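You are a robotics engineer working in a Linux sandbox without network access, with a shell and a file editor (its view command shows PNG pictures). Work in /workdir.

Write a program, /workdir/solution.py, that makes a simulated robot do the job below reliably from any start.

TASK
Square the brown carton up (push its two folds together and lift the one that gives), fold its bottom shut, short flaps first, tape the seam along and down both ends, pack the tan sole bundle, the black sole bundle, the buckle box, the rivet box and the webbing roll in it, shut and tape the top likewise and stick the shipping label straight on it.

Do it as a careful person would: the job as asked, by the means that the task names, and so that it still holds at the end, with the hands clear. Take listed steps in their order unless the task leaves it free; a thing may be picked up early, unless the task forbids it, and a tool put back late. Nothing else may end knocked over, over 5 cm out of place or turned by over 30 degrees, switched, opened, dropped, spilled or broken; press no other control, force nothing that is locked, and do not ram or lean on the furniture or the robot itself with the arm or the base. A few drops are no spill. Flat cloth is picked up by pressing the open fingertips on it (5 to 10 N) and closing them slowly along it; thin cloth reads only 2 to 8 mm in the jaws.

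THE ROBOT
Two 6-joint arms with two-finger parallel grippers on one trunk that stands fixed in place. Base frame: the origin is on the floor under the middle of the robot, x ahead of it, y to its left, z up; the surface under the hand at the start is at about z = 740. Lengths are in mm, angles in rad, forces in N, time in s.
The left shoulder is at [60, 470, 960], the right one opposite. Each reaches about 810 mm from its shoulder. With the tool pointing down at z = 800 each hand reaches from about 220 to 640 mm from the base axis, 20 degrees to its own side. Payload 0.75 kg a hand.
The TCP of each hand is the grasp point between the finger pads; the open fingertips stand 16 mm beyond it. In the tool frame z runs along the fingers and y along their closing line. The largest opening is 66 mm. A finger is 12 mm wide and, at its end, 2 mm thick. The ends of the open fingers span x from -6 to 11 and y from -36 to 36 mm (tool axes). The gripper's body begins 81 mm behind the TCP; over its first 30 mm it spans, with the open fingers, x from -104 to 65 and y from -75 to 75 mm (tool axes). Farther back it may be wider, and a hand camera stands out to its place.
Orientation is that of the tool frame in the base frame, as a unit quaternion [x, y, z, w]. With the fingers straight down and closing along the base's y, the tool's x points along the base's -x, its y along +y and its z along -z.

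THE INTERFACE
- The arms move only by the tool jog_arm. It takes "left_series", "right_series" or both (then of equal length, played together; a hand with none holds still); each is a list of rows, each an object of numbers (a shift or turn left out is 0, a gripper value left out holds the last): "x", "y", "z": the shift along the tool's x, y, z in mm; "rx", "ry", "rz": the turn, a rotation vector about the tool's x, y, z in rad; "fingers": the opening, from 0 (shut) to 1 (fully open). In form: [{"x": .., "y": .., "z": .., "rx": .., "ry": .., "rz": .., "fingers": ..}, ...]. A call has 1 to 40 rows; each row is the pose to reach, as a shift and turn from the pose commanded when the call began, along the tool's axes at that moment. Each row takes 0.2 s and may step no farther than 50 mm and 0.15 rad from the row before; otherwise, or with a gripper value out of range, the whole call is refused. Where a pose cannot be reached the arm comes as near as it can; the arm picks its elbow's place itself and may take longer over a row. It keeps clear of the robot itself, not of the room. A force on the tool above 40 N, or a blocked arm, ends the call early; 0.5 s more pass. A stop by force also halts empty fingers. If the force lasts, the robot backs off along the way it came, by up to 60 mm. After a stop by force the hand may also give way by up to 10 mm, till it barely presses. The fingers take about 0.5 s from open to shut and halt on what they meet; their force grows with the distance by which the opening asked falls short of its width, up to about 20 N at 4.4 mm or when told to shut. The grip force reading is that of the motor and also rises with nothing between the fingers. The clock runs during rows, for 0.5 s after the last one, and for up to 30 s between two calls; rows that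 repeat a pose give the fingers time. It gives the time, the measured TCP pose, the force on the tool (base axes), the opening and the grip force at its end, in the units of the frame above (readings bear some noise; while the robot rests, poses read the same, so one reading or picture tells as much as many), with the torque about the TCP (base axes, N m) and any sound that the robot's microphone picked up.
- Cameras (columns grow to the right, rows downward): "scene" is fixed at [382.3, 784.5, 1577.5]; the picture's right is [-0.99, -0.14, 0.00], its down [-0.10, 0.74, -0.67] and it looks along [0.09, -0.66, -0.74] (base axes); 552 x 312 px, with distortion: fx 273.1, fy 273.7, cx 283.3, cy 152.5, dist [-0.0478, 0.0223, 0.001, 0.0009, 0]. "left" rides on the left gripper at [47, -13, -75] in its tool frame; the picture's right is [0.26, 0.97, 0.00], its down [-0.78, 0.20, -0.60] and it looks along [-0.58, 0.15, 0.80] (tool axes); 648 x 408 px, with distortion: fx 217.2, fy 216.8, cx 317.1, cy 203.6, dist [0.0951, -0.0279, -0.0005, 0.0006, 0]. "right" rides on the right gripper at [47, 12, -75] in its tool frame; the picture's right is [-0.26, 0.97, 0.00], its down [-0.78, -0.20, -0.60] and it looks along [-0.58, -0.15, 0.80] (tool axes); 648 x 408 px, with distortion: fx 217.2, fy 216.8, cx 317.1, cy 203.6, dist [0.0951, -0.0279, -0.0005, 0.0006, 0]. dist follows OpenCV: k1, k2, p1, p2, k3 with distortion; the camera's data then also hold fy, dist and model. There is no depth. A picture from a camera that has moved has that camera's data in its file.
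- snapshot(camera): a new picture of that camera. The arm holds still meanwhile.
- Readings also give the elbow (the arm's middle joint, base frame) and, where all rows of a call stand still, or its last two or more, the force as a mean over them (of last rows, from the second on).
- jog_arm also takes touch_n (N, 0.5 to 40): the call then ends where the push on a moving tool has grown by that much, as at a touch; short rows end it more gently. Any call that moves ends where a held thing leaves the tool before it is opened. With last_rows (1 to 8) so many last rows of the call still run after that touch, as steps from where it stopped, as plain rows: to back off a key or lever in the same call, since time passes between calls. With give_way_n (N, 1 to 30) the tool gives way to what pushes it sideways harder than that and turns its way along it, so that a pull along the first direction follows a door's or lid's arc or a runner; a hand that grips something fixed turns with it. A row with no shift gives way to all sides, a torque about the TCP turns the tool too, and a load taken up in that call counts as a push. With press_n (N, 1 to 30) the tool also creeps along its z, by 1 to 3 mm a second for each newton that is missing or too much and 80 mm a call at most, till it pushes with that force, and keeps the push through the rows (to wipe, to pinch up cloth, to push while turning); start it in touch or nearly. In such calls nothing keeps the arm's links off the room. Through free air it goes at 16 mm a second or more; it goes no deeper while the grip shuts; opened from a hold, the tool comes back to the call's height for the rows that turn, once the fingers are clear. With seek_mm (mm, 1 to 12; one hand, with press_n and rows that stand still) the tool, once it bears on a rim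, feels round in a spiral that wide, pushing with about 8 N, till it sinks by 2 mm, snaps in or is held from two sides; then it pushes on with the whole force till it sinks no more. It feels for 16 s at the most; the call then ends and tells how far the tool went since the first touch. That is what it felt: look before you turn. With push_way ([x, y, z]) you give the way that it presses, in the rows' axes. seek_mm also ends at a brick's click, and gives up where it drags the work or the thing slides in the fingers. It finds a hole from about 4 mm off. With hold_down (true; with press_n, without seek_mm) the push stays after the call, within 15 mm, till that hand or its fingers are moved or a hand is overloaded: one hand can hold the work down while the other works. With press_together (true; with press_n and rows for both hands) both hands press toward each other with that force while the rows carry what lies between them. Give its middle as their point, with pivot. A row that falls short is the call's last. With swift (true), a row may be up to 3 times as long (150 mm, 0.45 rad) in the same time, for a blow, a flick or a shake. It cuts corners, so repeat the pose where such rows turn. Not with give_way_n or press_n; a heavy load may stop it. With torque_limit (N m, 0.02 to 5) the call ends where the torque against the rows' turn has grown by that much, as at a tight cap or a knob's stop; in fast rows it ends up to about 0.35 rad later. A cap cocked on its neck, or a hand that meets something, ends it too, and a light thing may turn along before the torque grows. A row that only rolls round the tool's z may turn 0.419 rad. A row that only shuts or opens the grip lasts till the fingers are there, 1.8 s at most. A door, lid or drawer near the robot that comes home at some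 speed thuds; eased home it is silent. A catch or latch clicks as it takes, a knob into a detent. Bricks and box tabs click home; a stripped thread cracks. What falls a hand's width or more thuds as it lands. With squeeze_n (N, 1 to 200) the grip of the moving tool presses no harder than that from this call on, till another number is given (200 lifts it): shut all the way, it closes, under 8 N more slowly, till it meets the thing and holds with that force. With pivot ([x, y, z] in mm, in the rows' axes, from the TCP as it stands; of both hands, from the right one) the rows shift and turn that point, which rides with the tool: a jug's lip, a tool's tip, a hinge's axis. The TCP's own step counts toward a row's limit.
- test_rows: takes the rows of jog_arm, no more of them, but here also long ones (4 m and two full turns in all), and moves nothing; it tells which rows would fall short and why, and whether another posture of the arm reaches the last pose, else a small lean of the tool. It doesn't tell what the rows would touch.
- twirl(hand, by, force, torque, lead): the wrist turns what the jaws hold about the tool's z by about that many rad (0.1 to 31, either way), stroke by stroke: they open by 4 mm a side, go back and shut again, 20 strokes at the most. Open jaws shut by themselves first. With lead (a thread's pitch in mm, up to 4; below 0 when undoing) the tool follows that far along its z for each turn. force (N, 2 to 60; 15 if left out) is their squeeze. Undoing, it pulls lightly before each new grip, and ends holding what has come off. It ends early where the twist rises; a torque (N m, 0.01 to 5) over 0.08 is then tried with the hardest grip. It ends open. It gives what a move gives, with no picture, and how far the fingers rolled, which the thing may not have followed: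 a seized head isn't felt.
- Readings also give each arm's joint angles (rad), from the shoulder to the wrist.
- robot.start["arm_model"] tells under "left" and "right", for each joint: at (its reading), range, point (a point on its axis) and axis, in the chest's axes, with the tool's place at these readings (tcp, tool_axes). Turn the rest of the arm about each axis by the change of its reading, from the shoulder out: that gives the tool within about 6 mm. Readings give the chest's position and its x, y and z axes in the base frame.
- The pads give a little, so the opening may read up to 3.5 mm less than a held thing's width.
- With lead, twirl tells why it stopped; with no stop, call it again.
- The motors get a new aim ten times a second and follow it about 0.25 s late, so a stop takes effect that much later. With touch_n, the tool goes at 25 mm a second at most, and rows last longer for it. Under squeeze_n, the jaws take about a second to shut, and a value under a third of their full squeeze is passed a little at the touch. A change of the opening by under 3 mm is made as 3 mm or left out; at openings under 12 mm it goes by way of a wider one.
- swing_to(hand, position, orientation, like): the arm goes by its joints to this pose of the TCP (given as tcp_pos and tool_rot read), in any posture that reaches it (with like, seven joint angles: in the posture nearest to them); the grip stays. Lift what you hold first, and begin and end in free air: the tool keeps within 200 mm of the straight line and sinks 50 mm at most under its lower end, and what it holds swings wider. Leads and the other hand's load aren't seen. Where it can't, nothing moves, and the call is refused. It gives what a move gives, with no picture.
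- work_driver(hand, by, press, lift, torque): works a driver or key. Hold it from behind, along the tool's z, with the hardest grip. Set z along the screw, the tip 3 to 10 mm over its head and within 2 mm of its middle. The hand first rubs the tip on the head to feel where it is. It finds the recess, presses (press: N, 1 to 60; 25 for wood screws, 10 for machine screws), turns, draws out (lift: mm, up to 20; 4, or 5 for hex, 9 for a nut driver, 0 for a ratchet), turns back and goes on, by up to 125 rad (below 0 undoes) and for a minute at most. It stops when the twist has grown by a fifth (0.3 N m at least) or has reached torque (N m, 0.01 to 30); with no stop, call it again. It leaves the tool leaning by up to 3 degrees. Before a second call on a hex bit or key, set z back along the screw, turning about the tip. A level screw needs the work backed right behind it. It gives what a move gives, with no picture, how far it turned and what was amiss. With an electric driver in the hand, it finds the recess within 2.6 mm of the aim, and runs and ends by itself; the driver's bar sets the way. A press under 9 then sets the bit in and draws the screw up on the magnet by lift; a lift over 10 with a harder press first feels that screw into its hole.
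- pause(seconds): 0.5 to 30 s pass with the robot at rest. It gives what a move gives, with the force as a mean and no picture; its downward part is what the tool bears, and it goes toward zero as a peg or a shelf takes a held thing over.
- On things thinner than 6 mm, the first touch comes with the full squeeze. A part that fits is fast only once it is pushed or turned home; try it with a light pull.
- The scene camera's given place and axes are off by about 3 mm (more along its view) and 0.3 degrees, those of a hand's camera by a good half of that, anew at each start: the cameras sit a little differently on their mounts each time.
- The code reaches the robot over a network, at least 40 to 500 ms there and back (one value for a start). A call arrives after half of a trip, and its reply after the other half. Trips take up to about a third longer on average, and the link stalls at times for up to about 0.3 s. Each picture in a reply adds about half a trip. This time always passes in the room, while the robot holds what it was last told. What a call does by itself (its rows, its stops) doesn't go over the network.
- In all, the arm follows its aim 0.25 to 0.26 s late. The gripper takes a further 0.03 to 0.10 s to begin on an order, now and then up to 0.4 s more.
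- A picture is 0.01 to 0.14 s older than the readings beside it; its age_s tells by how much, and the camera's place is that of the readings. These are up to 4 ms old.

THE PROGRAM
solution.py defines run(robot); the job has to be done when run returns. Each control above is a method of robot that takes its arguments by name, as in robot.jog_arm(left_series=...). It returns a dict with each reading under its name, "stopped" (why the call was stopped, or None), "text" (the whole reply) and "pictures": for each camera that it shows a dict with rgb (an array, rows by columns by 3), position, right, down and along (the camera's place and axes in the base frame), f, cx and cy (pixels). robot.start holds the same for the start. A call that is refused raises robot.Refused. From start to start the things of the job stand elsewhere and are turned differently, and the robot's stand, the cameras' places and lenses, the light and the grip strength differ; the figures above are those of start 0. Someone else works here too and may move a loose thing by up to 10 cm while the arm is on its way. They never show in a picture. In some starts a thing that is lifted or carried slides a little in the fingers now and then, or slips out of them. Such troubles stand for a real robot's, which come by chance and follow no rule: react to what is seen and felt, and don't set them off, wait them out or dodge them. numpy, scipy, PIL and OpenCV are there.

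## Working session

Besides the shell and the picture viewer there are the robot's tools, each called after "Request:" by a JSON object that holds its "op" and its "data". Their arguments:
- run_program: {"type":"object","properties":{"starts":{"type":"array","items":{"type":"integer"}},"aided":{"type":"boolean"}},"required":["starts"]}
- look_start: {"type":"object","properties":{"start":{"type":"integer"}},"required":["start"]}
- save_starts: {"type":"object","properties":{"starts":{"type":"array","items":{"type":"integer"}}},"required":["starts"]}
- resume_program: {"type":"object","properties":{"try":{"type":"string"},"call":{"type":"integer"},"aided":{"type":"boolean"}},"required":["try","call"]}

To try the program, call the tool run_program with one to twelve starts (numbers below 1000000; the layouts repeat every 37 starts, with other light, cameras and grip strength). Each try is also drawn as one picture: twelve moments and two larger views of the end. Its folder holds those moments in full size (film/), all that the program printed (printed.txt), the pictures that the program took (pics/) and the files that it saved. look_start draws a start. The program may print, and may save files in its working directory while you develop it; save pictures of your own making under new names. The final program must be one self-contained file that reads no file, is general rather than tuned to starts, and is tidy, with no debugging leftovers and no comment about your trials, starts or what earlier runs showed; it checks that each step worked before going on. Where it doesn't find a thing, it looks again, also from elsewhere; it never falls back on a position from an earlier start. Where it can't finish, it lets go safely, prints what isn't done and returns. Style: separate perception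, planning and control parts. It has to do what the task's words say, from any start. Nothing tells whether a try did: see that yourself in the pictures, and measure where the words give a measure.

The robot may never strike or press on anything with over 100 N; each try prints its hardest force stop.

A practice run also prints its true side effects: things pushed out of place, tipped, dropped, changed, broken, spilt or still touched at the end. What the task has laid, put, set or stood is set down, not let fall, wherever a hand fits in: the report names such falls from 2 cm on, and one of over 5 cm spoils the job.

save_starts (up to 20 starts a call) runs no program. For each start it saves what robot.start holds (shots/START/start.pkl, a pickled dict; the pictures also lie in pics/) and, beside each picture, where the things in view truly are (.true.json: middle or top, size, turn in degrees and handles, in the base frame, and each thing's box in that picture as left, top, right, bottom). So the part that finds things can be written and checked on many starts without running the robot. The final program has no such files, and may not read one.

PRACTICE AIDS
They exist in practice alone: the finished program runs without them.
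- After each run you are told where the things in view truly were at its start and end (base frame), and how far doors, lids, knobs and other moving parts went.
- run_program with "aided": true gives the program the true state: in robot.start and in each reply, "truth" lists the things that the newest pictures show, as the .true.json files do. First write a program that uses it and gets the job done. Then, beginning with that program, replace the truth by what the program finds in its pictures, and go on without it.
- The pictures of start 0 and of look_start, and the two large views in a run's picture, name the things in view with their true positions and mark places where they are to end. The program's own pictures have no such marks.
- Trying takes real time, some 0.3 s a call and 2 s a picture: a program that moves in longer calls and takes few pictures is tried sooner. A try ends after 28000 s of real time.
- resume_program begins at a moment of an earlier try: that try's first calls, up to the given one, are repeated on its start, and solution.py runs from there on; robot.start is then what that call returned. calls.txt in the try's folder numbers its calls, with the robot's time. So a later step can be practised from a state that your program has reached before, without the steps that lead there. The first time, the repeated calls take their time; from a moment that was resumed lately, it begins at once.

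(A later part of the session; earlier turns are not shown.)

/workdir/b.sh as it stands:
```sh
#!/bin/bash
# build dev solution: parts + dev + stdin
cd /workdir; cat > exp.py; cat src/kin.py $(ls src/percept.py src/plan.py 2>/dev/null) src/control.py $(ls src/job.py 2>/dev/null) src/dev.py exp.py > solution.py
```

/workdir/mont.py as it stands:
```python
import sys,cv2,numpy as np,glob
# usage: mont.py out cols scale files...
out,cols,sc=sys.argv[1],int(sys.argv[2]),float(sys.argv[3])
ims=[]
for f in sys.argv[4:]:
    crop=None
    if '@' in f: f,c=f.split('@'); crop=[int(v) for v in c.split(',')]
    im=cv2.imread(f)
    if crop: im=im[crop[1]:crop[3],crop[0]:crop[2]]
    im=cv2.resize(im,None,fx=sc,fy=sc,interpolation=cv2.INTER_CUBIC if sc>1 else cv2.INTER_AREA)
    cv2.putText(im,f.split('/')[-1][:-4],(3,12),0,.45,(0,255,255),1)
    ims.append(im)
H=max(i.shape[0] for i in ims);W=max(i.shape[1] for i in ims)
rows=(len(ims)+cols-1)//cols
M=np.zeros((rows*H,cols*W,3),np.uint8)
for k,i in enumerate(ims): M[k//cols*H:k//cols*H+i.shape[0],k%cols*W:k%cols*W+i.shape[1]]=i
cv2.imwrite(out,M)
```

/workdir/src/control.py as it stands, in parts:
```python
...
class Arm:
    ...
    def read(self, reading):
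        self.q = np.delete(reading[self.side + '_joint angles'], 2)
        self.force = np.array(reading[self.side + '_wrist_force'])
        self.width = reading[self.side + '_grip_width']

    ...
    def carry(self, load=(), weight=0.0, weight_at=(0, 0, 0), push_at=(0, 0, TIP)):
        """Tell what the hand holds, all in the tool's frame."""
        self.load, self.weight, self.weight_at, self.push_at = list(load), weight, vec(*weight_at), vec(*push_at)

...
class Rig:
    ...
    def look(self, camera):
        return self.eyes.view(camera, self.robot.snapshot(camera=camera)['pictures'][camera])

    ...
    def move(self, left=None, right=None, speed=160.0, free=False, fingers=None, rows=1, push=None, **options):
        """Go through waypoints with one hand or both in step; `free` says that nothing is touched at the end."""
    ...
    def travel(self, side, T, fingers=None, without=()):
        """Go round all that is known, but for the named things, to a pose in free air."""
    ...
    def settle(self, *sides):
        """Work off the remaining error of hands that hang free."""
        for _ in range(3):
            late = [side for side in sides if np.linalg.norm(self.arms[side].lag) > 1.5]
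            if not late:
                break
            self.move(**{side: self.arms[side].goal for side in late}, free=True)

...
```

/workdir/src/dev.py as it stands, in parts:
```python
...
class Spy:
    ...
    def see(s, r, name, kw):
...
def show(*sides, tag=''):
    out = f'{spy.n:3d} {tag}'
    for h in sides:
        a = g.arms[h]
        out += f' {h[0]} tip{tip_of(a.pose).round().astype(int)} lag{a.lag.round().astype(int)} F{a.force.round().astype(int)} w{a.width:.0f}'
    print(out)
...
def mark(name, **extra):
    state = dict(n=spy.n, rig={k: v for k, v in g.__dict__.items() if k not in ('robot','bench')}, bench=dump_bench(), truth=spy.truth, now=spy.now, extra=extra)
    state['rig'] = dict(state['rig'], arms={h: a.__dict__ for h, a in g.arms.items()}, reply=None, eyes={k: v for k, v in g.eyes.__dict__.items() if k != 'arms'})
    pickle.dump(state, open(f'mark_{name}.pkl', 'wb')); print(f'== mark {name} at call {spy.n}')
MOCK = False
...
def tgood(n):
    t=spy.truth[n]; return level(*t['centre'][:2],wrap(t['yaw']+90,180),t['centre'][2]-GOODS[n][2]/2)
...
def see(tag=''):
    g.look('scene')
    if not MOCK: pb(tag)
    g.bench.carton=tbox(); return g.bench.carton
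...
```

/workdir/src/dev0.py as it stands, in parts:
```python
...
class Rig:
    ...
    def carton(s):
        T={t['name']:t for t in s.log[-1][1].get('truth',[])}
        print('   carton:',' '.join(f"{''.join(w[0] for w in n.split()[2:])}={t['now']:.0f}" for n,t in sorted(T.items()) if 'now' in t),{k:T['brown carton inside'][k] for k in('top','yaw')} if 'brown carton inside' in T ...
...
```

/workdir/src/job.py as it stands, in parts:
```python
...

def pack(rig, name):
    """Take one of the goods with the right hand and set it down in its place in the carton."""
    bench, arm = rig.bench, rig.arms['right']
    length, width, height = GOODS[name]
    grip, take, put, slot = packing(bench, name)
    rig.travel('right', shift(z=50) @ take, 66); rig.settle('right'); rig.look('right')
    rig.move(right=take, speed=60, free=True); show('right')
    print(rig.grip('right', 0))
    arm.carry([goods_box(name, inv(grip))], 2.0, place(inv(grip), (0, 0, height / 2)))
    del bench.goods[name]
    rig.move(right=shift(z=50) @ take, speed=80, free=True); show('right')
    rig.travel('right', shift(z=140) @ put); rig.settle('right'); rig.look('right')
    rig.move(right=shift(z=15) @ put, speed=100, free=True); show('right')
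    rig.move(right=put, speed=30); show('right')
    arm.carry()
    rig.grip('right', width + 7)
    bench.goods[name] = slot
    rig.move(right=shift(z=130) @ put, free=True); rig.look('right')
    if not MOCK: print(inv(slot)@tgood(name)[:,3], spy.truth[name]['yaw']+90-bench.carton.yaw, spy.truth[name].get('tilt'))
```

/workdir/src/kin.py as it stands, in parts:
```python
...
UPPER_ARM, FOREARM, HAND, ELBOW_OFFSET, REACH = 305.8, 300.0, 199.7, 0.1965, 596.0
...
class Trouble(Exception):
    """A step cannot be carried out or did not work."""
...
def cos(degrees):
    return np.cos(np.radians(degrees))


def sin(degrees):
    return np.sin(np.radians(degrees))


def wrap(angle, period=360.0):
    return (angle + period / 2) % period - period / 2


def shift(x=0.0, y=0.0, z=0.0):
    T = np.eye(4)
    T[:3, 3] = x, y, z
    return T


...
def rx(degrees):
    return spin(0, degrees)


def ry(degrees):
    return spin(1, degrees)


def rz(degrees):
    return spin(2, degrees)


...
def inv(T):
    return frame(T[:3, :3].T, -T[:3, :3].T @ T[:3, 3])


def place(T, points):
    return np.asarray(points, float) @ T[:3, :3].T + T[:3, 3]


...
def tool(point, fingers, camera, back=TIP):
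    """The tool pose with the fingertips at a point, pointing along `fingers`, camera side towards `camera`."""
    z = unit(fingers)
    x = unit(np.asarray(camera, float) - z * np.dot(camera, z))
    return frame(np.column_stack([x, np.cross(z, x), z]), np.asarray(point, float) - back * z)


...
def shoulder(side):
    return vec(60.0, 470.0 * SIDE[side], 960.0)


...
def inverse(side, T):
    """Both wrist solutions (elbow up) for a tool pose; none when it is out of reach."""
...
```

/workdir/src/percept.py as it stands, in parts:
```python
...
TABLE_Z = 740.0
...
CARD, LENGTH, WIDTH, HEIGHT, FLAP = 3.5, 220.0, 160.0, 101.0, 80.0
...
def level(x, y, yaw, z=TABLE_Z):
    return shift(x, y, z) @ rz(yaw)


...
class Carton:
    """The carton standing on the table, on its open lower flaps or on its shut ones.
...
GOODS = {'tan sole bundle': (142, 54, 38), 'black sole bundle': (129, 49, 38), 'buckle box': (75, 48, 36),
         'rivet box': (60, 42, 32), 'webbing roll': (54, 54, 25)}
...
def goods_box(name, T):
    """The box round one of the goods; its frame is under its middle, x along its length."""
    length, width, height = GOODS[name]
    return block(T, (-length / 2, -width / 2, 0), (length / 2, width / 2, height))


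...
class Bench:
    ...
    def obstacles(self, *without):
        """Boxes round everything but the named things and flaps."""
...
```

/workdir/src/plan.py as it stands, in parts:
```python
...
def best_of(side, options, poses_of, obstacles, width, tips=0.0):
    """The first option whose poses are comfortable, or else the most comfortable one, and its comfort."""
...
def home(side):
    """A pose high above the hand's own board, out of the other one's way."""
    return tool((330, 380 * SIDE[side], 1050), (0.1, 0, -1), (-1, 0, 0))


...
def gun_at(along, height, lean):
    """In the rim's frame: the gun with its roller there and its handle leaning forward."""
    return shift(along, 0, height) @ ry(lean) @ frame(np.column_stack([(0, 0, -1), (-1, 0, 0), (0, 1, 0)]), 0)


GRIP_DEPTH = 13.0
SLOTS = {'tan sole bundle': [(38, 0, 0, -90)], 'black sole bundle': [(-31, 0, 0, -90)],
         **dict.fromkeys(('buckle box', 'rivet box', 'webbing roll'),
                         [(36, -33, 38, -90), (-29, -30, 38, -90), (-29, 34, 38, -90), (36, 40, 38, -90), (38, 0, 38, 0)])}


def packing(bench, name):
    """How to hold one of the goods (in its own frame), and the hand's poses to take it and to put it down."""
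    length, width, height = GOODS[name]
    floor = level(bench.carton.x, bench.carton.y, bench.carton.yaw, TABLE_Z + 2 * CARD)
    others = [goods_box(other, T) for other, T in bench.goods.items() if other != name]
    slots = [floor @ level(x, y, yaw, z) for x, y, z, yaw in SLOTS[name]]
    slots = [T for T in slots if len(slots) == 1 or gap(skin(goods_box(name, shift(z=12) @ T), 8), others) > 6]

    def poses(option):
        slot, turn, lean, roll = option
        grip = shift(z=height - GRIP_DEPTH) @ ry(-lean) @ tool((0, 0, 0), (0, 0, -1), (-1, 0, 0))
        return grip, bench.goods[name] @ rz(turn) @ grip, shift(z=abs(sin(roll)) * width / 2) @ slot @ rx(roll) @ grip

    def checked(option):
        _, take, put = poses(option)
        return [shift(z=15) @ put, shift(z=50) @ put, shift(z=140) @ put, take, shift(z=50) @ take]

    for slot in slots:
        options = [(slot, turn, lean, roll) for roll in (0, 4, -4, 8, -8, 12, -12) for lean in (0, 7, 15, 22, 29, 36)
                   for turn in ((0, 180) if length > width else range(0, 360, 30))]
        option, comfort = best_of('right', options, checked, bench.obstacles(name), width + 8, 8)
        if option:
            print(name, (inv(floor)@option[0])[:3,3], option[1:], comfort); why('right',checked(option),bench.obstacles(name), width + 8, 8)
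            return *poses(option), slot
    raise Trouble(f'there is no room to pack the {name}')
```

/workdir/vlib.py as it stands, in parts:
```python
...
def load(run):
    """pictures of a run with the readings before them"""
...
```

```bash
cd /workdir
python3 - <<'E'
s=open('src/plan.py').read()
a=s.index("GRIP_DEPTH = ")
s=s[:a]+'''GRIP_DEPTH = 13.0

# The soles lie crosswise at the ends and the boxes between them, which leaves room to bend the short flaps well in.
# Along and across the seam, height above the floor, height of letting go, and rolls of the hand to choose from.
SLOTS = {'tan sole bundle': (61, 0, 0, 0, (16, 19, 13)), 'black sole bundle': (-58, 0, 0, 0, (-16, -19, -13)),
         'buckle box': (0, -34, 0, 6, (0,)), 'rivet box': (0, 42, 0, 8, (0,)), 'webbing roll': (0, -20, 36, 1, (0,))}


def slot(carton, name):
    along, across, height, _, _ = SLOTS[name]
    return level(carton.x, carton.y, carton.yaw, TABLE_Z + 2 * CARD) @ level(along, across, -90, height)


def packing(bench, name):
    """How to hold one of the goods (in its own frame), the hand's pose to take it, and its way down into the carton."""
    length, width, height = GOODS[name]
    goal, (*_, drop, rolls) = slot(bench.carton, name), SLOTS[name]
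    inward = (bench.carton.rim[:3, 3] - goal[:3, 3]) * (0.2, 0.2, 0)

    def poses(option):
        turn, lean, roll, pitch, off_middle = option
        grip = shift(off_middle, 0, height - GRIP_DEPTH) @ ry(-lean) @ tool((0, 0, 0), (0, 0, -1), (-1, 0, 0))
        lift = max(drop, abs(sin(roll)) * width / 2 + abs(sin(pitch)) * length / 2)
        put = shift(z=lift) @ goal @ rx(roll) @ ry(pitch) @ grip
        return grip, bench.goods[name] @ rz(turn) @ grip, [shift(*inward) @ shift(z=140) @ put, shift(*inward) @ shift(z=55) @ put,
                                                         shift(z=15) @ put, put]

    def checked(option):
        _, take, way = poses(option)
        return [*way[2::-1], take, shift(z=50) @ take]

    options = [(turn, lean, roll, pitch, off_middle) for pitch in (0, 12, 22)[:3 if length < 100 else 1]
               for off_middle in (0, 10, -10) for lean in (0, 7, -7, 15, 22, 29, 36) for roll in rolls
               for turn in ((0, 180) if length > width else range(0, 360, 30))]
    option, comfort = best_of('right', options, checked, bench.obstacles(name), width + 8, 8)
    print(name, option, comfort)
    if option is None:
        raise Trouble(f'there is no room to pack the {name}')
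    return poses(option)
'''
open('src/plan.py','w').write(s)
s=open('src/job.py').read()
a=s.index("def pack(")
s=s[:a]+'''def pack(rig, name):
    """Take one of the goods with the right hand and set it down in its place in the carton."""
    bench, arm = rig.bench, rig.arms['right']
    length, width, height = GOODS[name]
    grip, take, way = packing(bench, name)
    rig.travel('right', shift(z=50) @ take, 66); rig.settle('right'); rig.look('right')
    rig.move(right=take, speed=60, free=True); show('right')
    print(rig.grip('right', 0, rows=6, squeeze_n=12))
    arm.carry([goods_box(name, inv(grip))], 1.5, place(inv(grip), (0, 0, height / 2)))
    del bench.goods[name]
    rig.move(right=shift(z=50) @ take, speed=80, free=True); show('right')
    rig.travel('right', way[0]); rig.settle('right'); rig.look('right')
    rig.move(right=way[1:3], speed=100, free=True); show('right')
    rig.move(right=way[3], speed=30); show('right')
    arm.carry()
    rig.grip('right', width + 10, squeeze_n=200)
    bench.goods[name] = slot(bench.carton, name)
    rig.move(right=[way[3] @ shift(z=-25), way[0]], free=True); rig.look('right')
    if not MOCK: print((inv(bench.goods[name])@tgood(name)[:,3])[:3], wrap(spy.truth[name]['yaw']-bench.carton.yaw,180), spy.truth[name].get('tilt'))
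'''
open('src/job.py','w').write(s)
E
./b.sh <<'E'
RESUME=('062_start1','splayed')
def main():
    for n in GOODS: see(); pack(g,n)
    g.travel('right',home('right')); see(); mark('packed')
E
time python3 mock.py 1 2>&1 | cut -c1-170 | grep -v tip
```

```text
tan sole bundle (0, 7, 19, 0, 0) 1.0
0.0
black sole bundle (0, 7, -16, 0, 0) 1.0
0.0
buckle box (0, 15, 0, 0, 0) 1.0
0.0
rivet box (0, -7, 0, 0, 0) 1.0
0.0
webbing roll (0, 0, 0, 0, 0) 1.0
0.0
== mark packed at call 390
real	0m6.386s
user	0m6.181s
sys	0m0.194s
```

Request:
{"op": "resume_program", "data": {"try": "runs/062_start1", "call": 323, "aided": true}}

```text
start 1: the program ran to its end; ended at 742 s after 87 calls; force stops 0; side effects: none; picture: runs/063_start1/film.png
truly, at the start (base frame, mm): tan sole bundle middle [405.0, -250.0, 768.0], turned -87.0 degrees; brown carton inside top [395.0, 100.0, 823.0], turned -90.0 degrees; black sole bundle middle [405.0, -340.0, 768.0], turned -87.0 degrees; buckle box middle [560.0, -242.0, 767.0], turned -94.0 degrees; rivet box middle [560.0, -320.0, 765.0], turned -94.0 degrees; webbing roll middle [545.0, -403.0, 761.0], turned -90.0 degrees; shipping label middle [525.0, 460.0, 824.0], turned -90.0 degrees; brown carton right bottom flap middle [353.0, -90.0, 745.0], turned to -0.0 degrees (shut 90.0, open 0.0); brown carton back bottom flap middle [349.0, -60.0, 751.0], turned to 0.0 degrees (shut 90.0, open 0.0); brown carton back wall middle [440.0, -60.0, 751.0], turned to 178.0 degrees (shut 90.0, open 0.0); sample board middle [470.0, -325.0, 744.0], turned -90.0 degrees; brown carton left bottom flap middle [353.0, 130.0, 748.0], turned to 0.0 degrees (shut 90.0, open 0.0); brown carton front bottom flap middle [349.0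, 100.0, 742.0], turned to 0.0 degrees (shut 90.0, open 0.0); brown carton back top flap middle [531.0, -60.0, 751.0], turned to 0.0 degrees (shut 90.0, open 0.0); brown carton left wall middle [440.0, 130.0, 748.0], turned to 2.0 degrees (shut 90.0, open 0.0); brown carton left top flap middle [527.0, 130.0, 748.0], turned to 0.0 degrees (shut 90.0, open 0.0)
truly, at the end (base frame, mm): brown carton middle [456.0, -39.0, 792.0], turned -85.0 degrees; tan sole bundle middle [369.0, 16.0, 766.0], turned -89.0 degrees; black sole bundle middle [390.0, -247.0, 768.0], turned -69.0 degrees; buckle box middle [410.0, -44.0, 762.0], turned -85.0 degrees; webbing roll middle [397.0, -46.0, 792.0], turned -85.0 degrees; shipping label middle [525.0, 460.0, 824.0], turned -90.0 degrees; brown carton right top flap middle [384.0, -159.0, 880.0], turned to 0.0 degrees (shut 90.0, open 0.0); red tape gun middle [459.0, 312.0, 778.0], turned 0.0 degrees; tape and label board middle [460.0, 385.0, 744.0], turned -90.0 degrees; sample board middle [470.0, -325.0, 744.0], turned -90.0 degrees; brown carton right wall middle [383.0, -159.0, 792.0], turned to 88.5 degrees (shut 90.0, open 0.0); label feeder middle [551.0, 460.0, 786.0], turned -90.0 degrees; brown carton left top flap middle [366.0, 64.0, 880.0], turned to -0.0 degrees (shut 90.0, open 0.0); brown carton back top flap middle [267.0, -58.0, 874.0], turned to -40.8 degrees (shut 90.0, open 0.0); brown carton front top flap middle [482.0, -37.0, 874.0], turned to -40.1 degrees (shut 90.0, open 0.0); brown carton left wall middle [366.0, 64.0, 792.0], turned to 88.5 degrees (shut 90.0, open 0.0)
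truly, parts that move: brown carton right bottom flap turns from 90 (shut) to 0 (open) degrees: -0 at the start, -0 to 89.9 on the way, 89.9 at the end; brown carton back bottom flap turns from 90 (shut) to 0 (open) degrees: 0 at the start, 0 to 90.2 on the way, 90.2 at the end; brown carton back wall turns from 90 (shut) to 0 (open) degrees: 178 at the start, 91.5 to 178 on the way, 91.5 at the end; brown carton left bottom flap turns from 90 (shut) to 0 (open) degrees: 0 at the start, 0 to 89.9 on the way, 89.9 at the end; brown carton front bottom flap turns from 90 (shut) to 0 (open) degrees: 0 at the start, 0 to 90.2 on the way, 90.2 at the end; brown carton back top flap turns from 90 (shut) to 0 (open) degrees: 0 at the start, -74.5 to 0.9 on the way, -40.8 at the end; brown carton left wall turns from 90 (shut) to 0 (open) degrees: 2 at the start, 2 to 88.5 on the way, 88.5 at the end; brown carton left top flap turns from 90 (shut) to 0 (open) degrees: 0 at the start, 0 to 0 on the way, -0 at the end
324  box 375,-48,793 h95 sh92 tilt0 f-41 l-0 b-40 r0 legs [-41, -40]
tan sole bundle (0, 7, 19, 0, 0) 1.0
327  r tip[ 405 -251  774] lag[ 0 -1  0] F[0 1 1] w66
42.9
329  r tip[ 405 -250  822] lag[ 0  0 -2] F[ 0  0 -3] w38
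334  r tip[370   4 793] lag[-1 -1 -1] F[-3 -6  0] w38
335  r tip[369   5 779] lag[-1  0 -1] F[-1 -1  1] w38
[-1.5  2.7  0. ] -3.5074727593622868 0
339  box 374,-49,793 h95 sh92 tilt0 f-41 l-0 b-40 r0 legs [-41, -40]
black sole bundle (0, 7, -16, 0, 0) 1.0
343  r tip[ 404 -341  774] lag[-1 -1  0] F[0 0 2] w64
32.2
345  r tip[ 408 -338  826] lag[3 2 2] F[ 0  0 -2] w1
349  r tip[380 -98 794] lag[1 2 1] F[0 1 2] w1
350  r tip[379 -99 778] lag[1 0 0] F[0 2 1] w1
[  -0.1 -141.1    2. ] 16.43526689591019 0
354  box 374,-48,793 h95 sh92 tilt0 f-41 l-0 b-40 r0 legs [-41, -40]
buckle box (0, 15, 0, 0, 0) 1.0
359  r tip[ 560 -242  773] lag[0 0 1] F[1 0 1] w66
47.3
361  r tip[ 558 -242  817] lag[-2  0 -5] F[ 0  1 -4] w47
367  r tip[408 -46 790] lag[ 0 -1 -1] F[-1 -2  0] w47
368  r tip[409 -45 778] lag[1 1 2] F[-1  0  0] w47
[ 2.1  1.5 -3. ] 0.4208453727703727 0
372  box 375,-48,793 h95 sh92 tilt0 f-41 l-0 b-40 r0 legs [-41, -40]
rivet box (0, -7, 0, 0, 0) 1.0
378  r tip[ 562 -320  773] lag[2 0 5] F[1 0 2] w66
41.5
380  r tip[ 559 -320  814] lag[-1  0 -4] F[ 1  0 -2] w41
386  r tip[335 -51 791] lag[3 0 2] F[1 1 0] w41
387  r tip[333 -50 774] lag[1 1 0] F[1 1 2] w41
[ 2.3  0.6 -3. ] -0.5199933600018767 0
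391  box 375,-47,793 h95 sh92 tilt0 f-41 l-0 b-40 r0 legs [-41, -40]
webbing roll (0, 0, 0, 0, 0) 1.0
397  r tip[ 546 -404  764] lag[ 1 -1  3] F[ 1 -1  1] w66
53.4
399  r tip[ 544 -402  809] lag[-1  1 -2] F[ 0  1 -3] w53
404  r tip[396 -46 810] lag[ 1 -1 -1] F[1 1 2] w53
405  r tip[396 -46 796] lag[1 0 0] F[0 0 1] w53
[ 2.3 -0.4 -3.5] 0.4933070240298889 0
410  box 374,-47,793 h95 sh92 tilt0 f-41 l-0 b-40 r0 legs [-41]
== mark packed at call 410
```

```bash
cd /workdir && ls runs/063_start1/*.png | tr '\n' ' '; python3 - <<'E'
import pickle
log=pickle.load(open('runs/063_start1/log.pkl','rb'))
for e in log:
    t=[t for t in e['reply'].get('truth',[]) if t['name']=='black sole bundle']
    if t and e['n']<356: print(e['n'],e['name'],t[0]['centre'],t[0]['yaw'],t[0].get('tilt'),e['reply'].get('right_grip_width'),e['reply'].get('right_gripper_force'))
print(t)
print([t for t in log[0]['reply']['truth'] if 'sole' in t['name']])
E
cd runs/063_start1; python3 ../../mont.py ../../v/a.png 2 1 p326_right.png p333_right.png p342_right.png p353_right.png p358_right.png p409_right.png
```

```text
runs/063_start1/film.png runs/063_start1/p000_scene.png runs/063_start1/p324_scene.png runs/063_start1/p326_right.png runs/063_start1/p333_right.png runs/063_start1/p338_right.png runs/063_start1/p339_scene.png runs/063_start1/p342_right.png runs/063_start1/p348_right.png runs/063_start1/p353_right.png runs/063_start1/p354_scene.png runs/063_start1/p358_right.png runs/063_start1/p366_right.png runs/063_start1/p371_right.png runs/063_start1/p372_scene.png runs/063_start1/p377_right.png runs/063_start1/p385_right.png runs/063_start1/p390_right.png runs/063_start1/p391_scene.png runs/063_start1/p396_right.png runs/063_start1/p403_right.png runs/063_start1/p408_right.png runs/063_start1/p410_scene.png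 0 start [405.0, -340.0, 768.0] -87.0 0 36.0 0.0
324 snapshot [405.0, -340.0, 768.0] -87.0 0 None None
325 jog_arm [405.0, -340.0, 768.0] -87.0 0 66.1 0.1
326 snapshot [405.0, -340.0, 768.0] -87.0 0 None None
327 jog_arm [405.0, -340.0, 768.0] -87.0 0 66.1 0.0
328 jog_arm [405.0, -340.0, 768.0] -87.0 0 42.9 6.4
329 jog_arm [405.0, -340.0, 768.0] -87.0 0 38.3 10.5
330 jog_arm [405.0, -340.0, 768.0] -87.0 0 38.0 10.1
331 jog_arm [405.0, -340.0, 768.0] -87.0 0 38.0 10.0
332 jog_arm [405.0, -340.0, 768.0] -87.0 0 38.0 10.0
333 snapshot [405.0, -340.0, 768.0] -87.0 0 None None
334 jog_arm [405.0, -340.0, 768.0] -87.0 0 38.0 9.8
335 jog_arm [405.0, -340.0, 768.0] -87.0 0 38.0 9.9
336 jog_arm [405.0, -340.0, 768.0] -87.0 0 64.1 0.6
337 jog_arm [405.0, -340.0, 768.0] -87.0 0 64.1 0.1
338 snapshot [405.0, -340.0, 768.0] -87.0 0 None None
339 snapshot [405.0, -340.0, 768.0] -87.0 0 None None
340 jog_arm [405.0, -339.0, 768.0] -87.0 0 64.1 0.0
341 jog_arm [390.0, -247.0, 768.0] -69.0 0 64.1 0.0
342 snapshot [390.0, -247.0, 768.0] -69.0 0 None None
343 jog_arm [390.0, -247.0, 768.0] -69.0 0 64.1 0.0
344 jog_arm [390.0, -247.0, 768.0] -69.0 0 32.2 0.0
345 jog_arm [390.0, -247.0, 768.0] -69.0 0 0.9 0.1
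346 jog_arm [390.0, -247.0, 768.0] -69.0 0 0.9 0.0
347 jog_arm [390.0, -247.0, 768.0] -69.0 0 0.9 0.0
348 snapshot [390.0, -247.0, 768.0] -69.0 0 None None
349 jog_arm [390.0, -247.0, 768.0] -69.0 0 0.9 0.1
350 jog_arm [390.0, -247.0, 768.0] -69.0 0 0.9 0.0
351 jog_arm [390.0, -247.0, 768.0] -69.0 0 58.9 0.1
352 jog_arm [390.0, -247.0, 768.0] -69.0 0 58.9 0.0
353 snapshot [390.0, -247.0, 768.0] -69.0 0 None None
[]
[{'name': 'tan sole bundle', 'centre': [405.0, -250.0, 768.0], 'size': [54.0, 142.0, 38.0], 'yaw': -87.0, 'tilt': 0, 'foot_top_z': [749.0, 787.0]}, {'name': 'black sole bundle', 'centre': [405.0, -340.0, 768.0], 'size': [49.0, 129.0, 38.0], 'yaw': -87.0, 'tilt': 0, 'foot_top_z': [749.0, 787.0]}][ WARN:0@0.036] global loadsave.cpp:275 findDecoder imread_('p409_right.png'): can't open/read file: check file path/integrity
Traceback (most recent call last):
  File "/workdir/runs/063_start1/../../mont.py", line 10, in <module>
    im=cv2.resize(im,None,fx=sc,fy=sc,interpolation=cv2.INTER_CUBIC if sc>1 else cv2.INTER_AREA)
cv2.error: OpenCV(4.12.0) /io/opencv/modules/imgproc/src/resize.cpp:4208: error: (-215:Assertion failed) !ssize.empty() in function 'resize'
```

View /workdir/v/a.png

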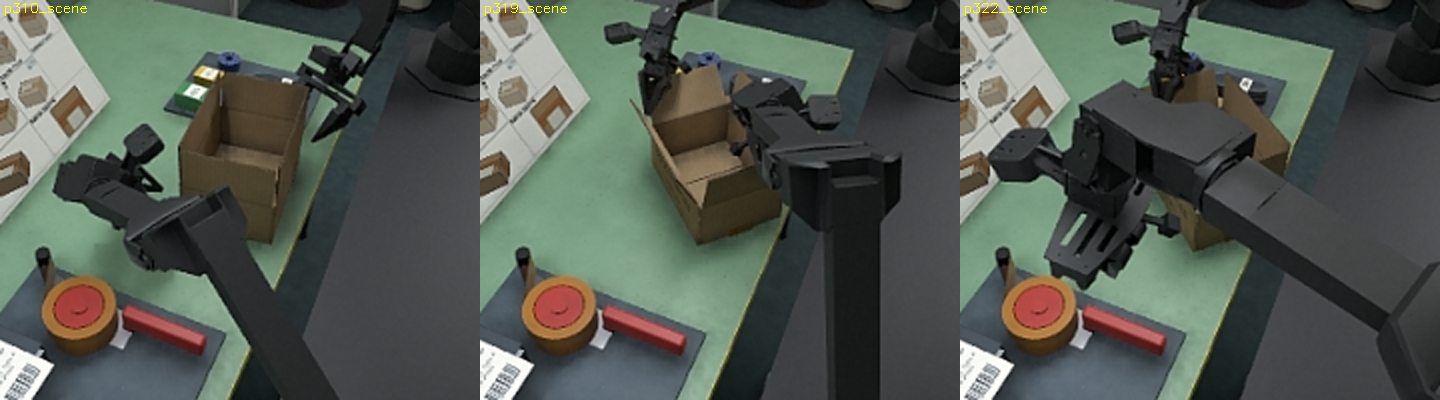

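```bash
cd /workdir/runs/063_start1; python3 ../../mont.py ../../v/a.png 2 1 p326_right.png p333_right.png p342_right.png p353_right.png p358_right.png p408_right.png
```

```text
(no output)
```

View /workdir/v/a.png

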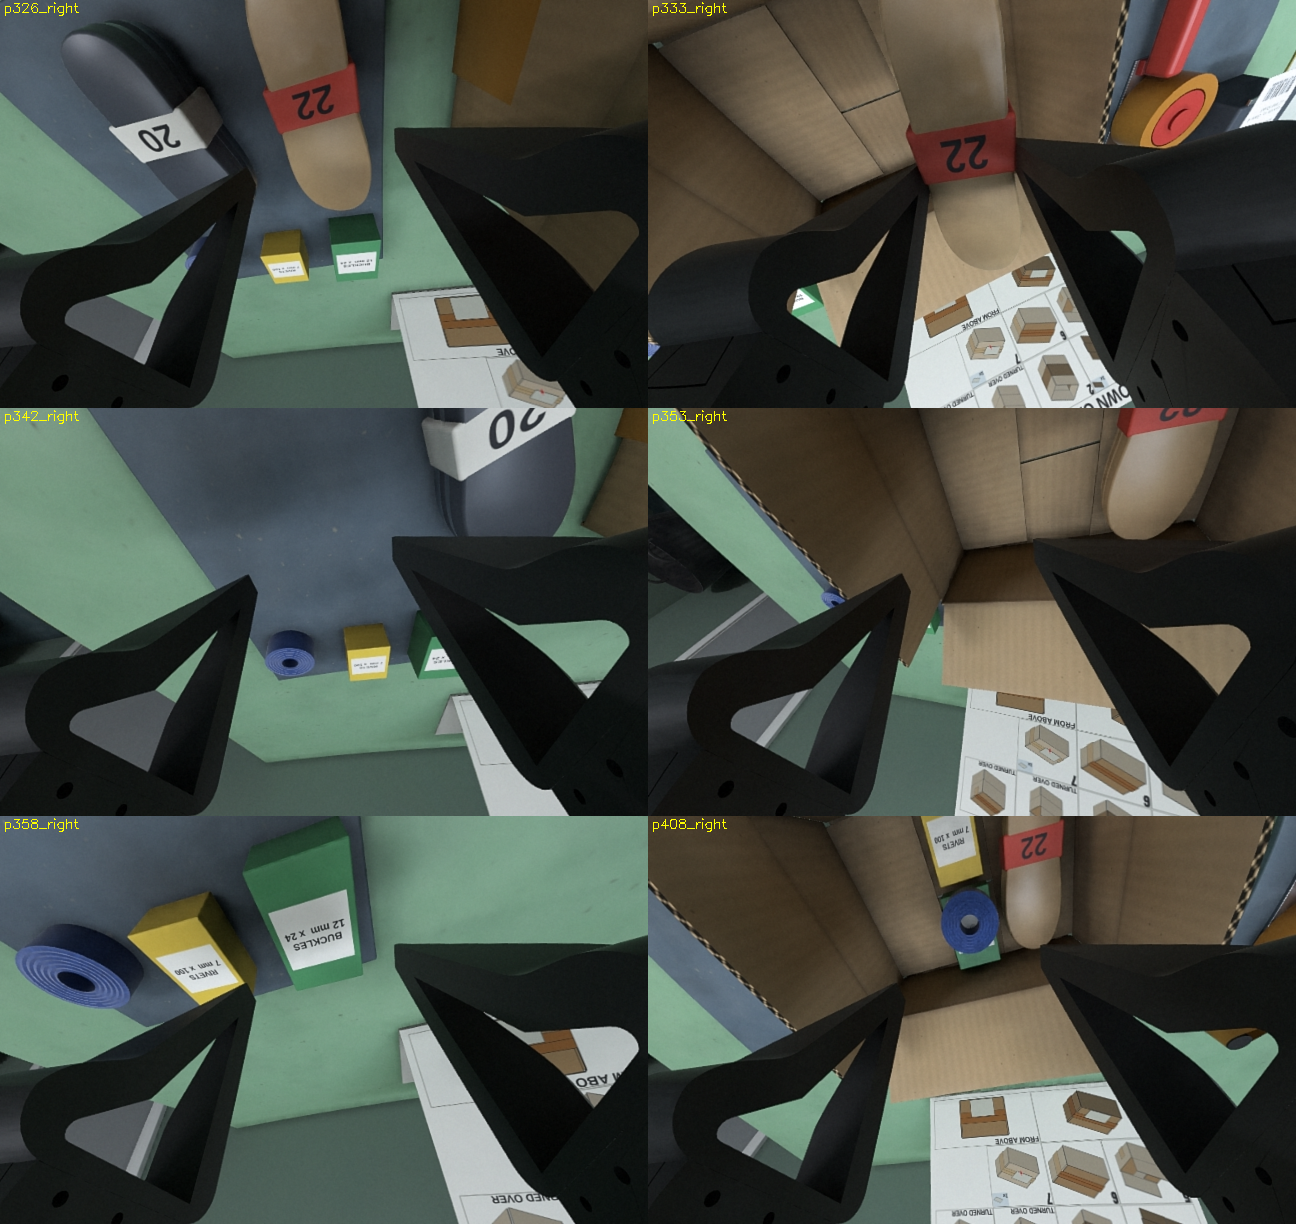

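```bash
cd /workdir
for r in 047 048 054 055; do echo "## $r"; awk '/^RESUME=/{f=1} f' runs/${r}_start1/solution.py | cut -c1-280; done; cut -c1-200 runs/054_start1/printed.txt | head -60
```

```text
## 047
RESUME=('046_start1','shut')
def main():
    g.look('left'); U=gun(); T=U@GUN_GRIP; b=Carton(385,-16,46,flaps=dict(front=51,back=51,left=88,right=88))
    print(np.degrees(posture('left',T)).round())
    g.travel(left=shift(z=110)@T,fingers=46); g.move(left=shift(z=50)@T,free=True); g.settle('left'); g.look('left')
    g.move(left=T,speed=60,free=True); g.settle('left'); show('left'); print(g.grip('left',0,rows=5)); g.look('left'); show('left')
    q=L.q_goal-L.q; print('dq',q*1000)
    g.move(left=shift(z=40)@T,speed=40); g.look('left'); show('left'); print('dq',(L.q_goal-L.q)*1000,spy.truth['red tape gun'],g.reply.get('left_wrist_torque'))
    g.move(left=shift(z=250)@T); g.look('left'); show('left'); print('dq',(L.q_goal-L.q)*1000,spy.truth['red tape gun']); mark('lifted')
    E=shift(-40,200,100)@b.rim@gun_at(-140,0,0)@GUN_GRIP; print(np.degrees(posture('left',E)).round())
    q0,q1=L.q_goal+L.offset,posture('left',E)
    for k in np.linspace(0,1,7): print((forward('left',q0+(q1-q0)*k)@inv(GUN_GRIP))[:3,3],end='')
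    g.travel(left=E); g.look('left'); g.look('scene'); show('left'); print(spy.truth['red tape gun']); mark('gun')
## 048
RESUME=('047_start1','gun')
def main():
    spy.known=set(spy.truth); g.look('scene'); b=tbox(); pb(); pg(b)
    L.weight,L.weight_at,L.push_at=4.0,place(inv(GUN_GRIP),(-130,45,0)),inv(GUN_GRIP)[:3,3]; L.bias*=0
    def hold(h): return b.rim@shift(70,0,h)@rz(42)@tool((0,0,0),(sin(42),0,-cos(42)),(1,0,0))
    g.travel(right=hold(110),fingers=66); g.move(right=hold(70),free=True); g.settle('right'); g.look('right')
    g.move(right=hold(30),speed=40); g.look('scene'); pb(); g.move(right=hold(5),speed=40,push={'right':(0,0,-14)}); g.look('scene'); pb(); show('right'); g.look('right')
    b=b if MOCK else tbox()
    def at(a,h,l=3): return b.rim@gun_at(a,h,l)@GUN_GRIP
    def f(x,z): return {'left':b.rim[:3,:3]@(x,0,z)}
    g.move(left=[shift(*b.rim[:3,1]*130)@at(-150,80),shift(*b.rim[:3,1]*130)@at(-150,-55),at(-150,-55)],free=True); g.move(left=at(-138,-55),speed=40,free=True); g.settle('left'); g.look('scene'); g.look('left'); pg(b); mark('wall')
    g.move(left=at(-125,-55),speed=20); g.move(left=at(-125,-55),rows=3,push=f(4,0)); g.look('scene'); g.look('left'); pg(b); pb()
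    g.move(left=at(-125,-5),speed=40); g.look('scene'); g.look('left'); pg(b); pb()
    g.move(left=at(-121,9),speed=30,push=f(3,-2)); g.move(left=at(-112,14),speed=30,push=f(2,-5)); g.look('scene'); pg(b)
    g.move(left=at(-80,14),speed=40,push=f(2,-8)); g.look('scene'); g.look('left'); pg(b); pb(); mark('edge')
## 054
RESUME=('048_start1','wall')
def main():
    spy.known=set(spy.truth); g.look('scene'); b=tbox()
    def at(a,h,l=8): return b.rim@gun_at(a,h,l)@GUN_GRIP
    def f(x,z): return {'left':b.rim[:3,:3]@(x,0,z)}
    def rel(T,*d): return shift(*b.rim[:3,:3]@d)@T
    g.move(left=at(-125.5,-42,0),speed=20); g.move(left=at(-125.5,-42,0),rows=4,push=f(9,0)); pg(b,'wall')
    g.move(left=at(-125.5,-20,0),speed=30,push=f(9,2)); pg(b); g.move(left=at(-125.5,2,0),speed=30,push=f(6,2)); pg(b); pb()
    g.move(left=[at(-121,12,2),at(-112,17,4)],speed=25,push=f(3,0)); pg(b,'edge')
    g.move(left=at(-98,15,5),speed=25,push=f(4,-7)); pg(b); g.move(left=at(-75,14.5,5),speed=30,push=f(4,-10)); g.move(left=L.goal,push=f(0,-10),rows=2); g.look('scene'); pg(b); pb(); mark('top')
    H=b.rim@tool((-20,-62,3),(sin(25),sin(35),-cos(42)),(1,0,0)); H=choose('right',([H@rz(k)] for k in (0,180,90,-90)),b.solids()+[x for a in (-75,-20,40) for x in gun_boxes(at(a,14)@inv(GUN_GRIP))],0,20)[0]
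    R0=R.goal; g.move(right=rel(R0,0,0,8),push={'right':(0,0,0)},speed=40); g.move(right=rel(R0,10,-120,25)); pb()
    g.travel(right=peek('right',b.rim,(-115,0,-15),(-230,-200,60),130)); g.look('right')
    g.travel(right=rel(H,0,-30,50),fingers=0); g.move(right=rel(H,0,0,12),free=True); g.move(right=H,speed=30); g.move(right=H,rows=3,push={'right':(0,0,-14)}); show('right'); pb()
    for a,l in ((0,10),(95,30)): g.move(left=at(a,14.5,l),speed=50,push=f(4,-8)); pg(b)
    g.look('scene'); pb(); mark('far')
    g.move(left=at(112,14.5,55),speed=30,push=f(3,-5)); pg(b)
    g.move(left=at(122,8,57),speed=25,push=f(0,-4)); g.move(left=at(125.5,-3,57),speed=25,push=f(-5,-3)); pg(b)
    g.move(left=at(125.5,-45,57),speed=30,push=f(-7,-3)); g.look('scene'); pg(b); pb(); mark('down')
    for l in (48,40,32,24,16):
        g.move(left=at(125.5+max(0,44-l)*.4,-48,l),speed=30,push=f(-3,-3)); pg(b,str(l))
        if 'snap' in g.reply['text']: break
    g.move(left=rel(L.goal,25,0,0),speed=40,push=f(0,0)); g.look('scene'); pb(); mark('cut')
## 055
RESUME=('054_start1','cut')
def main():
    B=tbench(); g.look('scene'); b=B.carton=tbox(); U=level(453,311,0,778)@shift(141,-50,0)
    L.load=gun_boxes(inv(GUN_GRIP))
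    import time; t=time.time()
    g.move(right=shift(z=15)@R.goal,push={'right':(0,0,0)},speed=50); g.travel('right',home('right'),66); print(time.time()-t)
    g.travel('left',shift(z=45)@U@GUN_GRIP); print(time.time()-t); g.settle('left'); g.look('scene'); g.look('left'); print(spy.now.get('red tape gun'))
    g.move(left=shift(z=8)@U@GUN_GRIP,speed=50,free=True); show('left')
    for z in (4,0,-3): g.move(left=shift(z=z)@U@GUN_GRIP,speed=20); show('left')
    L.carry(); g.move(left=U@GUN_GRIP,rows=2); g.grip('left',46); g.move(left=shift(z=50)@L.goal,speed=80); g.look('left'); print(spy.now.get('red tape gun')); B.gun=U
    g.travel('left',peek('left',b.rim,(115,0,-25),(230,150,40),130,B.obstacles()),66); g.look('left'); g.look('scene'); pb(); mark('free')
   !!242 heard: rip
242 wall roller [-113.   -3.  -37.] lean -1 lag[10.  7.  5.] F[-3.  2. -5.] w22.6 err c[-3. -0.  3.] h[ 3. -1.  1.]
   !!243 heard: rip
243  roller [-110.   -3.  -14.] lean -2 lag[13.  9.  6.] F[-4.  1. -6.] w22.6 err c[-4. -0.  2.] h[ 5. -2.  1.]
244  roller [-106.   -7.   10.] lean -2 lag[18.  9.  8.] F[-1.  3. -5.] w22.6 err c[-3.  0.  2.] h[ 3. -1.  1.]
244  box 386,-18,871 h46 sh88 tilt0 f90 l90 b90 r90 legs [0]
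   !!245 heard: rip
245 edge roller [-94.  -4.  16.] lean 2 lag[15. 10. -1.] F[-6. -7. -1.] w21.8 err c[-1.  0.  0.] h[-1. -1.  1.]
   !!246 heard: rip
246  roller [-78.  -1.  15.] lean 4 lag[15. 13. -0.] F[-4. -6.  2.] w21.8 err c[-1.  0.  0.] h[-2. -1.  1.]
   !!247 heard: rip
249  roller [-60.   1.  15.] lean 4 lag[10. 11.  0.] F[-0. -2.  3.] w21.8 err c[-1.  0.  0.] h[-3. -1.  1.]
249  box 386,-18,871 h46 sh88 tilt0 f90 l90 b90 r90 legs [0]
== mark top at call 249
251  box 386,-18,871 h46 sh88 tilt0 f90 l90 b90 r90 legs [0]
257  r tip[417 -74 924] lag[0 1 0] F[ 1  1 16] w0
257  box 386,-18,871 h46 sh88 tilt0 f90 l90 b90 r90 legs [1]
   !!258 heard: rip, rip
258  roller [20.  0. 15.] lean 8 lag[14. 15.  0.] F[-2. -6.  3.] w21.8 err c[ 0. -0. -1.] h[-2. -0.  1.]
   !!259 heard: rip, rip
259  roller [124.   5.   4.] lean 27 lag[ 17.  24. -11.] F[-1.  3. -3.] w21.8 err c[-1.  0.  1.] h[-2. -0.  1.]
260  box 386,-18,871 h46 sh88 tilt0 f90 l90 b90 r90 legs [1]
== mark far at call 260
261  roller [130.   5.   3.] lean 52 lag[  9.  17. -12.] F[-3.  5. -5.] w21.8 err c[-1.  0.  1.] h[-1. -0.  2.]
   !!263 heard: rip
263  roller [125.   4.  -2.] lean 56 lag[-3.  2.  1.] F[ 3. -1. -2.] w21.8 err c[-2.  1.  0.] h[-3. -1.  4.]
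265  roller [122.   4. -43.] lean 57 lag[-5.  0.  2.] F[ 5. -1. -2.] w22.0 err c[-1. -0. -0.] h[-3. -1.  3.]
265  box 386,-18,871 h46 sh88 tilt0 f90 l90 b90 r90 legs [1]
== mark down at call 265
266 48 roller [121.   4. -53.] lean 47 lag[-6. -1. -5.] F[ 5. -6. -5.] w22.0 err c[-1. -0. -1.] h[-4. -1.  3.]
   !!267 heard: snap
267 40 roller [122.   4. -52.] lean 40 lag[-6. -0. -4.] F[ 4. -7. -6.] w22.0 err c[-1.  0. -1.] h[-4. -1.  3.]
269  box 386,-18,871 h46 sh88 tilt0 f90 l90 b90 r90 legs [1]
== mark cut at call 269
```

```bash
cd /workdir && ./b.sh <<'E'
RESUME=('060_start1','flipped')
def main():
    path=[(-150,-42,0),(-125.5,-42,0),(-125.5,2,0),(-112,17,4),(-60,14.5,5),(0,14.5,10),(60,14.5,22),(95,14.5,30),(112,14.5,55),(125.5,-3,57),(125.5,-40,57),(125.5,-78,57),(128,-78,40),(135,-78,24)]
    def hold(c,h): return c.rim@shift(70,0,h)@rz(42)@tool((0,0,0),(sin(42),0,-cos(42)),(1,0,0))
    for legs in (True,False):
      for tilt in (35,25):
        G=tool((-172, 33, -12), (sin(tilt), 0, -cos(tilt)), (1, 0, 0))
        print('legs',legs,'tilt',tilt)
        for x,y in ((385,-18),(385,20),(420,-18),(420,20),(385,-40),(350,-18)):
            out=[]
            for h in (30,38,46,54,62,70):
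                c=Carton(x,y,h,90,legs)
                P=[c.rim@gun_at(*p)@G for p in path]; Q=[inverse('left',T) for T in P]
                st=max(np.linalg.norm(T[:3,3]-HAND*T[:3,2]-shoulder('left')) for T in P)
                if not all(Q): out.append(f'[{st:.0f} --]'); continue
                Q=np.unwrap([q[0] for q in Q],axis=0); H=hold(c,5)
                out.append(f"[{st:.0f} q5 {np.degrees(Q[:,4].min()):.0f} m{np.degrees(min(map(joint_margin,Q))):.0f} r{np.linalg.norm(H[:3,3]-HAND*H[:3,2]-shoulder('right')):.0f}]")
            print(' ',x,y,*out)
E
python3 mock.py 1
```

```text
legs True tilt 35
  385 -18 [594 q5 28 m15 r505] [543 q5 33 m28 r516] [560 q5 29 m37 r529] [589 q5 19 m27 r543] [618 --] [650 --]
  385 20 [584 q5 25 m18 r532] [534 q5 31 m30 r543] [528 q5 31 m39 r556] [555 q5 22 m38 r569] [584 q5 12 m28 r583] [615 --]
  420 -18 [627 --] [576 q5 35 m20 r541] [567 q5 32 m32 r554] [595 q5 22 m24 r568] [625 --] [656 --]
  420 20 [617 --] [568 q5 31 m23 r567] [535 q5 32 m33 r579] [563 q5 25 m36 r593] [591 q5 15 m26 r607] [622 --]
  385 -40 [600 --] [552 q5 34 m27 r502] [580 q5 27 m31 r515] [608 --] [639 --] [670 --]
  350 -18 [562 q5 30 m24 r482] [528 q5 31 m34 r493] [555 q5 25 m39 r505] [584 q5 16 m29 r519] [614 --] [645 --]
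legs True tilt 25
  385 -18 [558 q5 16 m22 r505] [508 q5 16 m32 r516] [532 q5 15 m40 r529] [563 q5 11 m32 r543] [597 --] [631 --]
  385 20 [548 q5 14 m25 r532] [499 q5 14 m34 r543] [499 q5 16 m42 r556] [529 q5 10 m41 r569] [561 q5 7 m19 r583] [595 q5 10 m-58 r597]
  420 -18 [591 q5 14 m13 r529] [541 q5 18 m26 r541] [539 q5 19 m36 r554] [569 q5 12 m30 r568] [603 --] [637 --]
  420 20 [581 q5 11 m16 r555] [532 q5 17 m28 r567] [506 q5 16 m37 r579] [535 q5 12 m39 r593] [567 q5 10 m30 r607] [601 --]
  385 -40 [565 q5 18 m21 r490] [523 q5 17 m31 r502] [552 q5 15 m35 r515] [584 q5 10 m25 r528] [618 --] [652 --]
  350 -18 [526 q5 16 m29 r482] [498 q5 15 m38 r493] [528 q5 12 m41 r505] [560 q5 10 m32 r519] [594 q5 7 m-28 r533] [627 --]
legs False tilt 35
  385 -18 [580 q5 18 m9 r491] [527 q5 19 m21 r503] [529 q5 20 m29 r516] [563 q5 13 m27 r530] [596 q5 10 m15 r544] [628 --]
  385 20 [570 q5 15 m11 r519] [518 q5 17 m22 r530] [494 q5 17 m30 r543] [526 q5 14 m36 r557] [559 q5 10 m28 r571] [592 q5 4 m-7 r585]
  420 -18 [613 --] [561 q5 21 m14 r528] [536 q5 21 m24 r542] [569 q5 16 m25 r556] [602 --] [635 --]
  420 20 [604 --] [552 q5 19 m15 r554] [502 q5 18 m25 r568] [533 q5 17 m33 r581] [566 q5 11 m26 r596] [599 --]
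  385 -40 [586 q5 20 m6 r475] [533 q5 20 m19 r488] [550 q5 20 m28 r501] [584 q5 14 m20 r515] [617 --] [649 --]
  350 -18 [546 q5 19 m17 r467] [494 q5 17 m26 r479] [525 q5 17 m34 r492] [558 q5 11 m28 r505] [591 q5 6 m12 r520] [623 --]
legs False tilt 25
  385 -18 [546 q5 3 m15 r491] [494 q5 2 m24 r503] [507 q5 10 m31 r516] [543 q5 4 m-107 r530] [578 q5 9 m-94 r544] [613 --]
  385 20 [535 q5 0 m-135 r519] [485 q5 3 m-126 r530] [471 q5 8 m-118 r543] [506 q5 5 m-108 r557] [541 q5 11 m-98 r571] [576 q5 14 m-86 r585]
  420 -18 [579 q5 4 m6 r516] [528 q5 5 m18 r528] [513 q5 8 m26 r542] [548 q5 2 m-113 r556] [584 q5 8 m-100 r570] [619 --]
  420 20 [569 q5 4 m9 r542] [519 q5 6 m20 r554] [477 q5 4 m28 r568] [512 q5 7 m-113 r581] [547 q5 7 m-102 r596] [582 q5 11 m-89 r610]
  385 -40 [553 q5 5 m13 r475] [501 q5 4 m23 r488] [529 q5 7 m30 r501] [564 q5 4 m-106 r515] [600 --] [634 --]
  350 -18 [512 q5 6 m21 r467] [469 q5 4 m29 r479] [504 q5 7 m-113 r492] [539 q5 7 m-102 r505] [574 q5 11 m-90 r520] [609 --]
```

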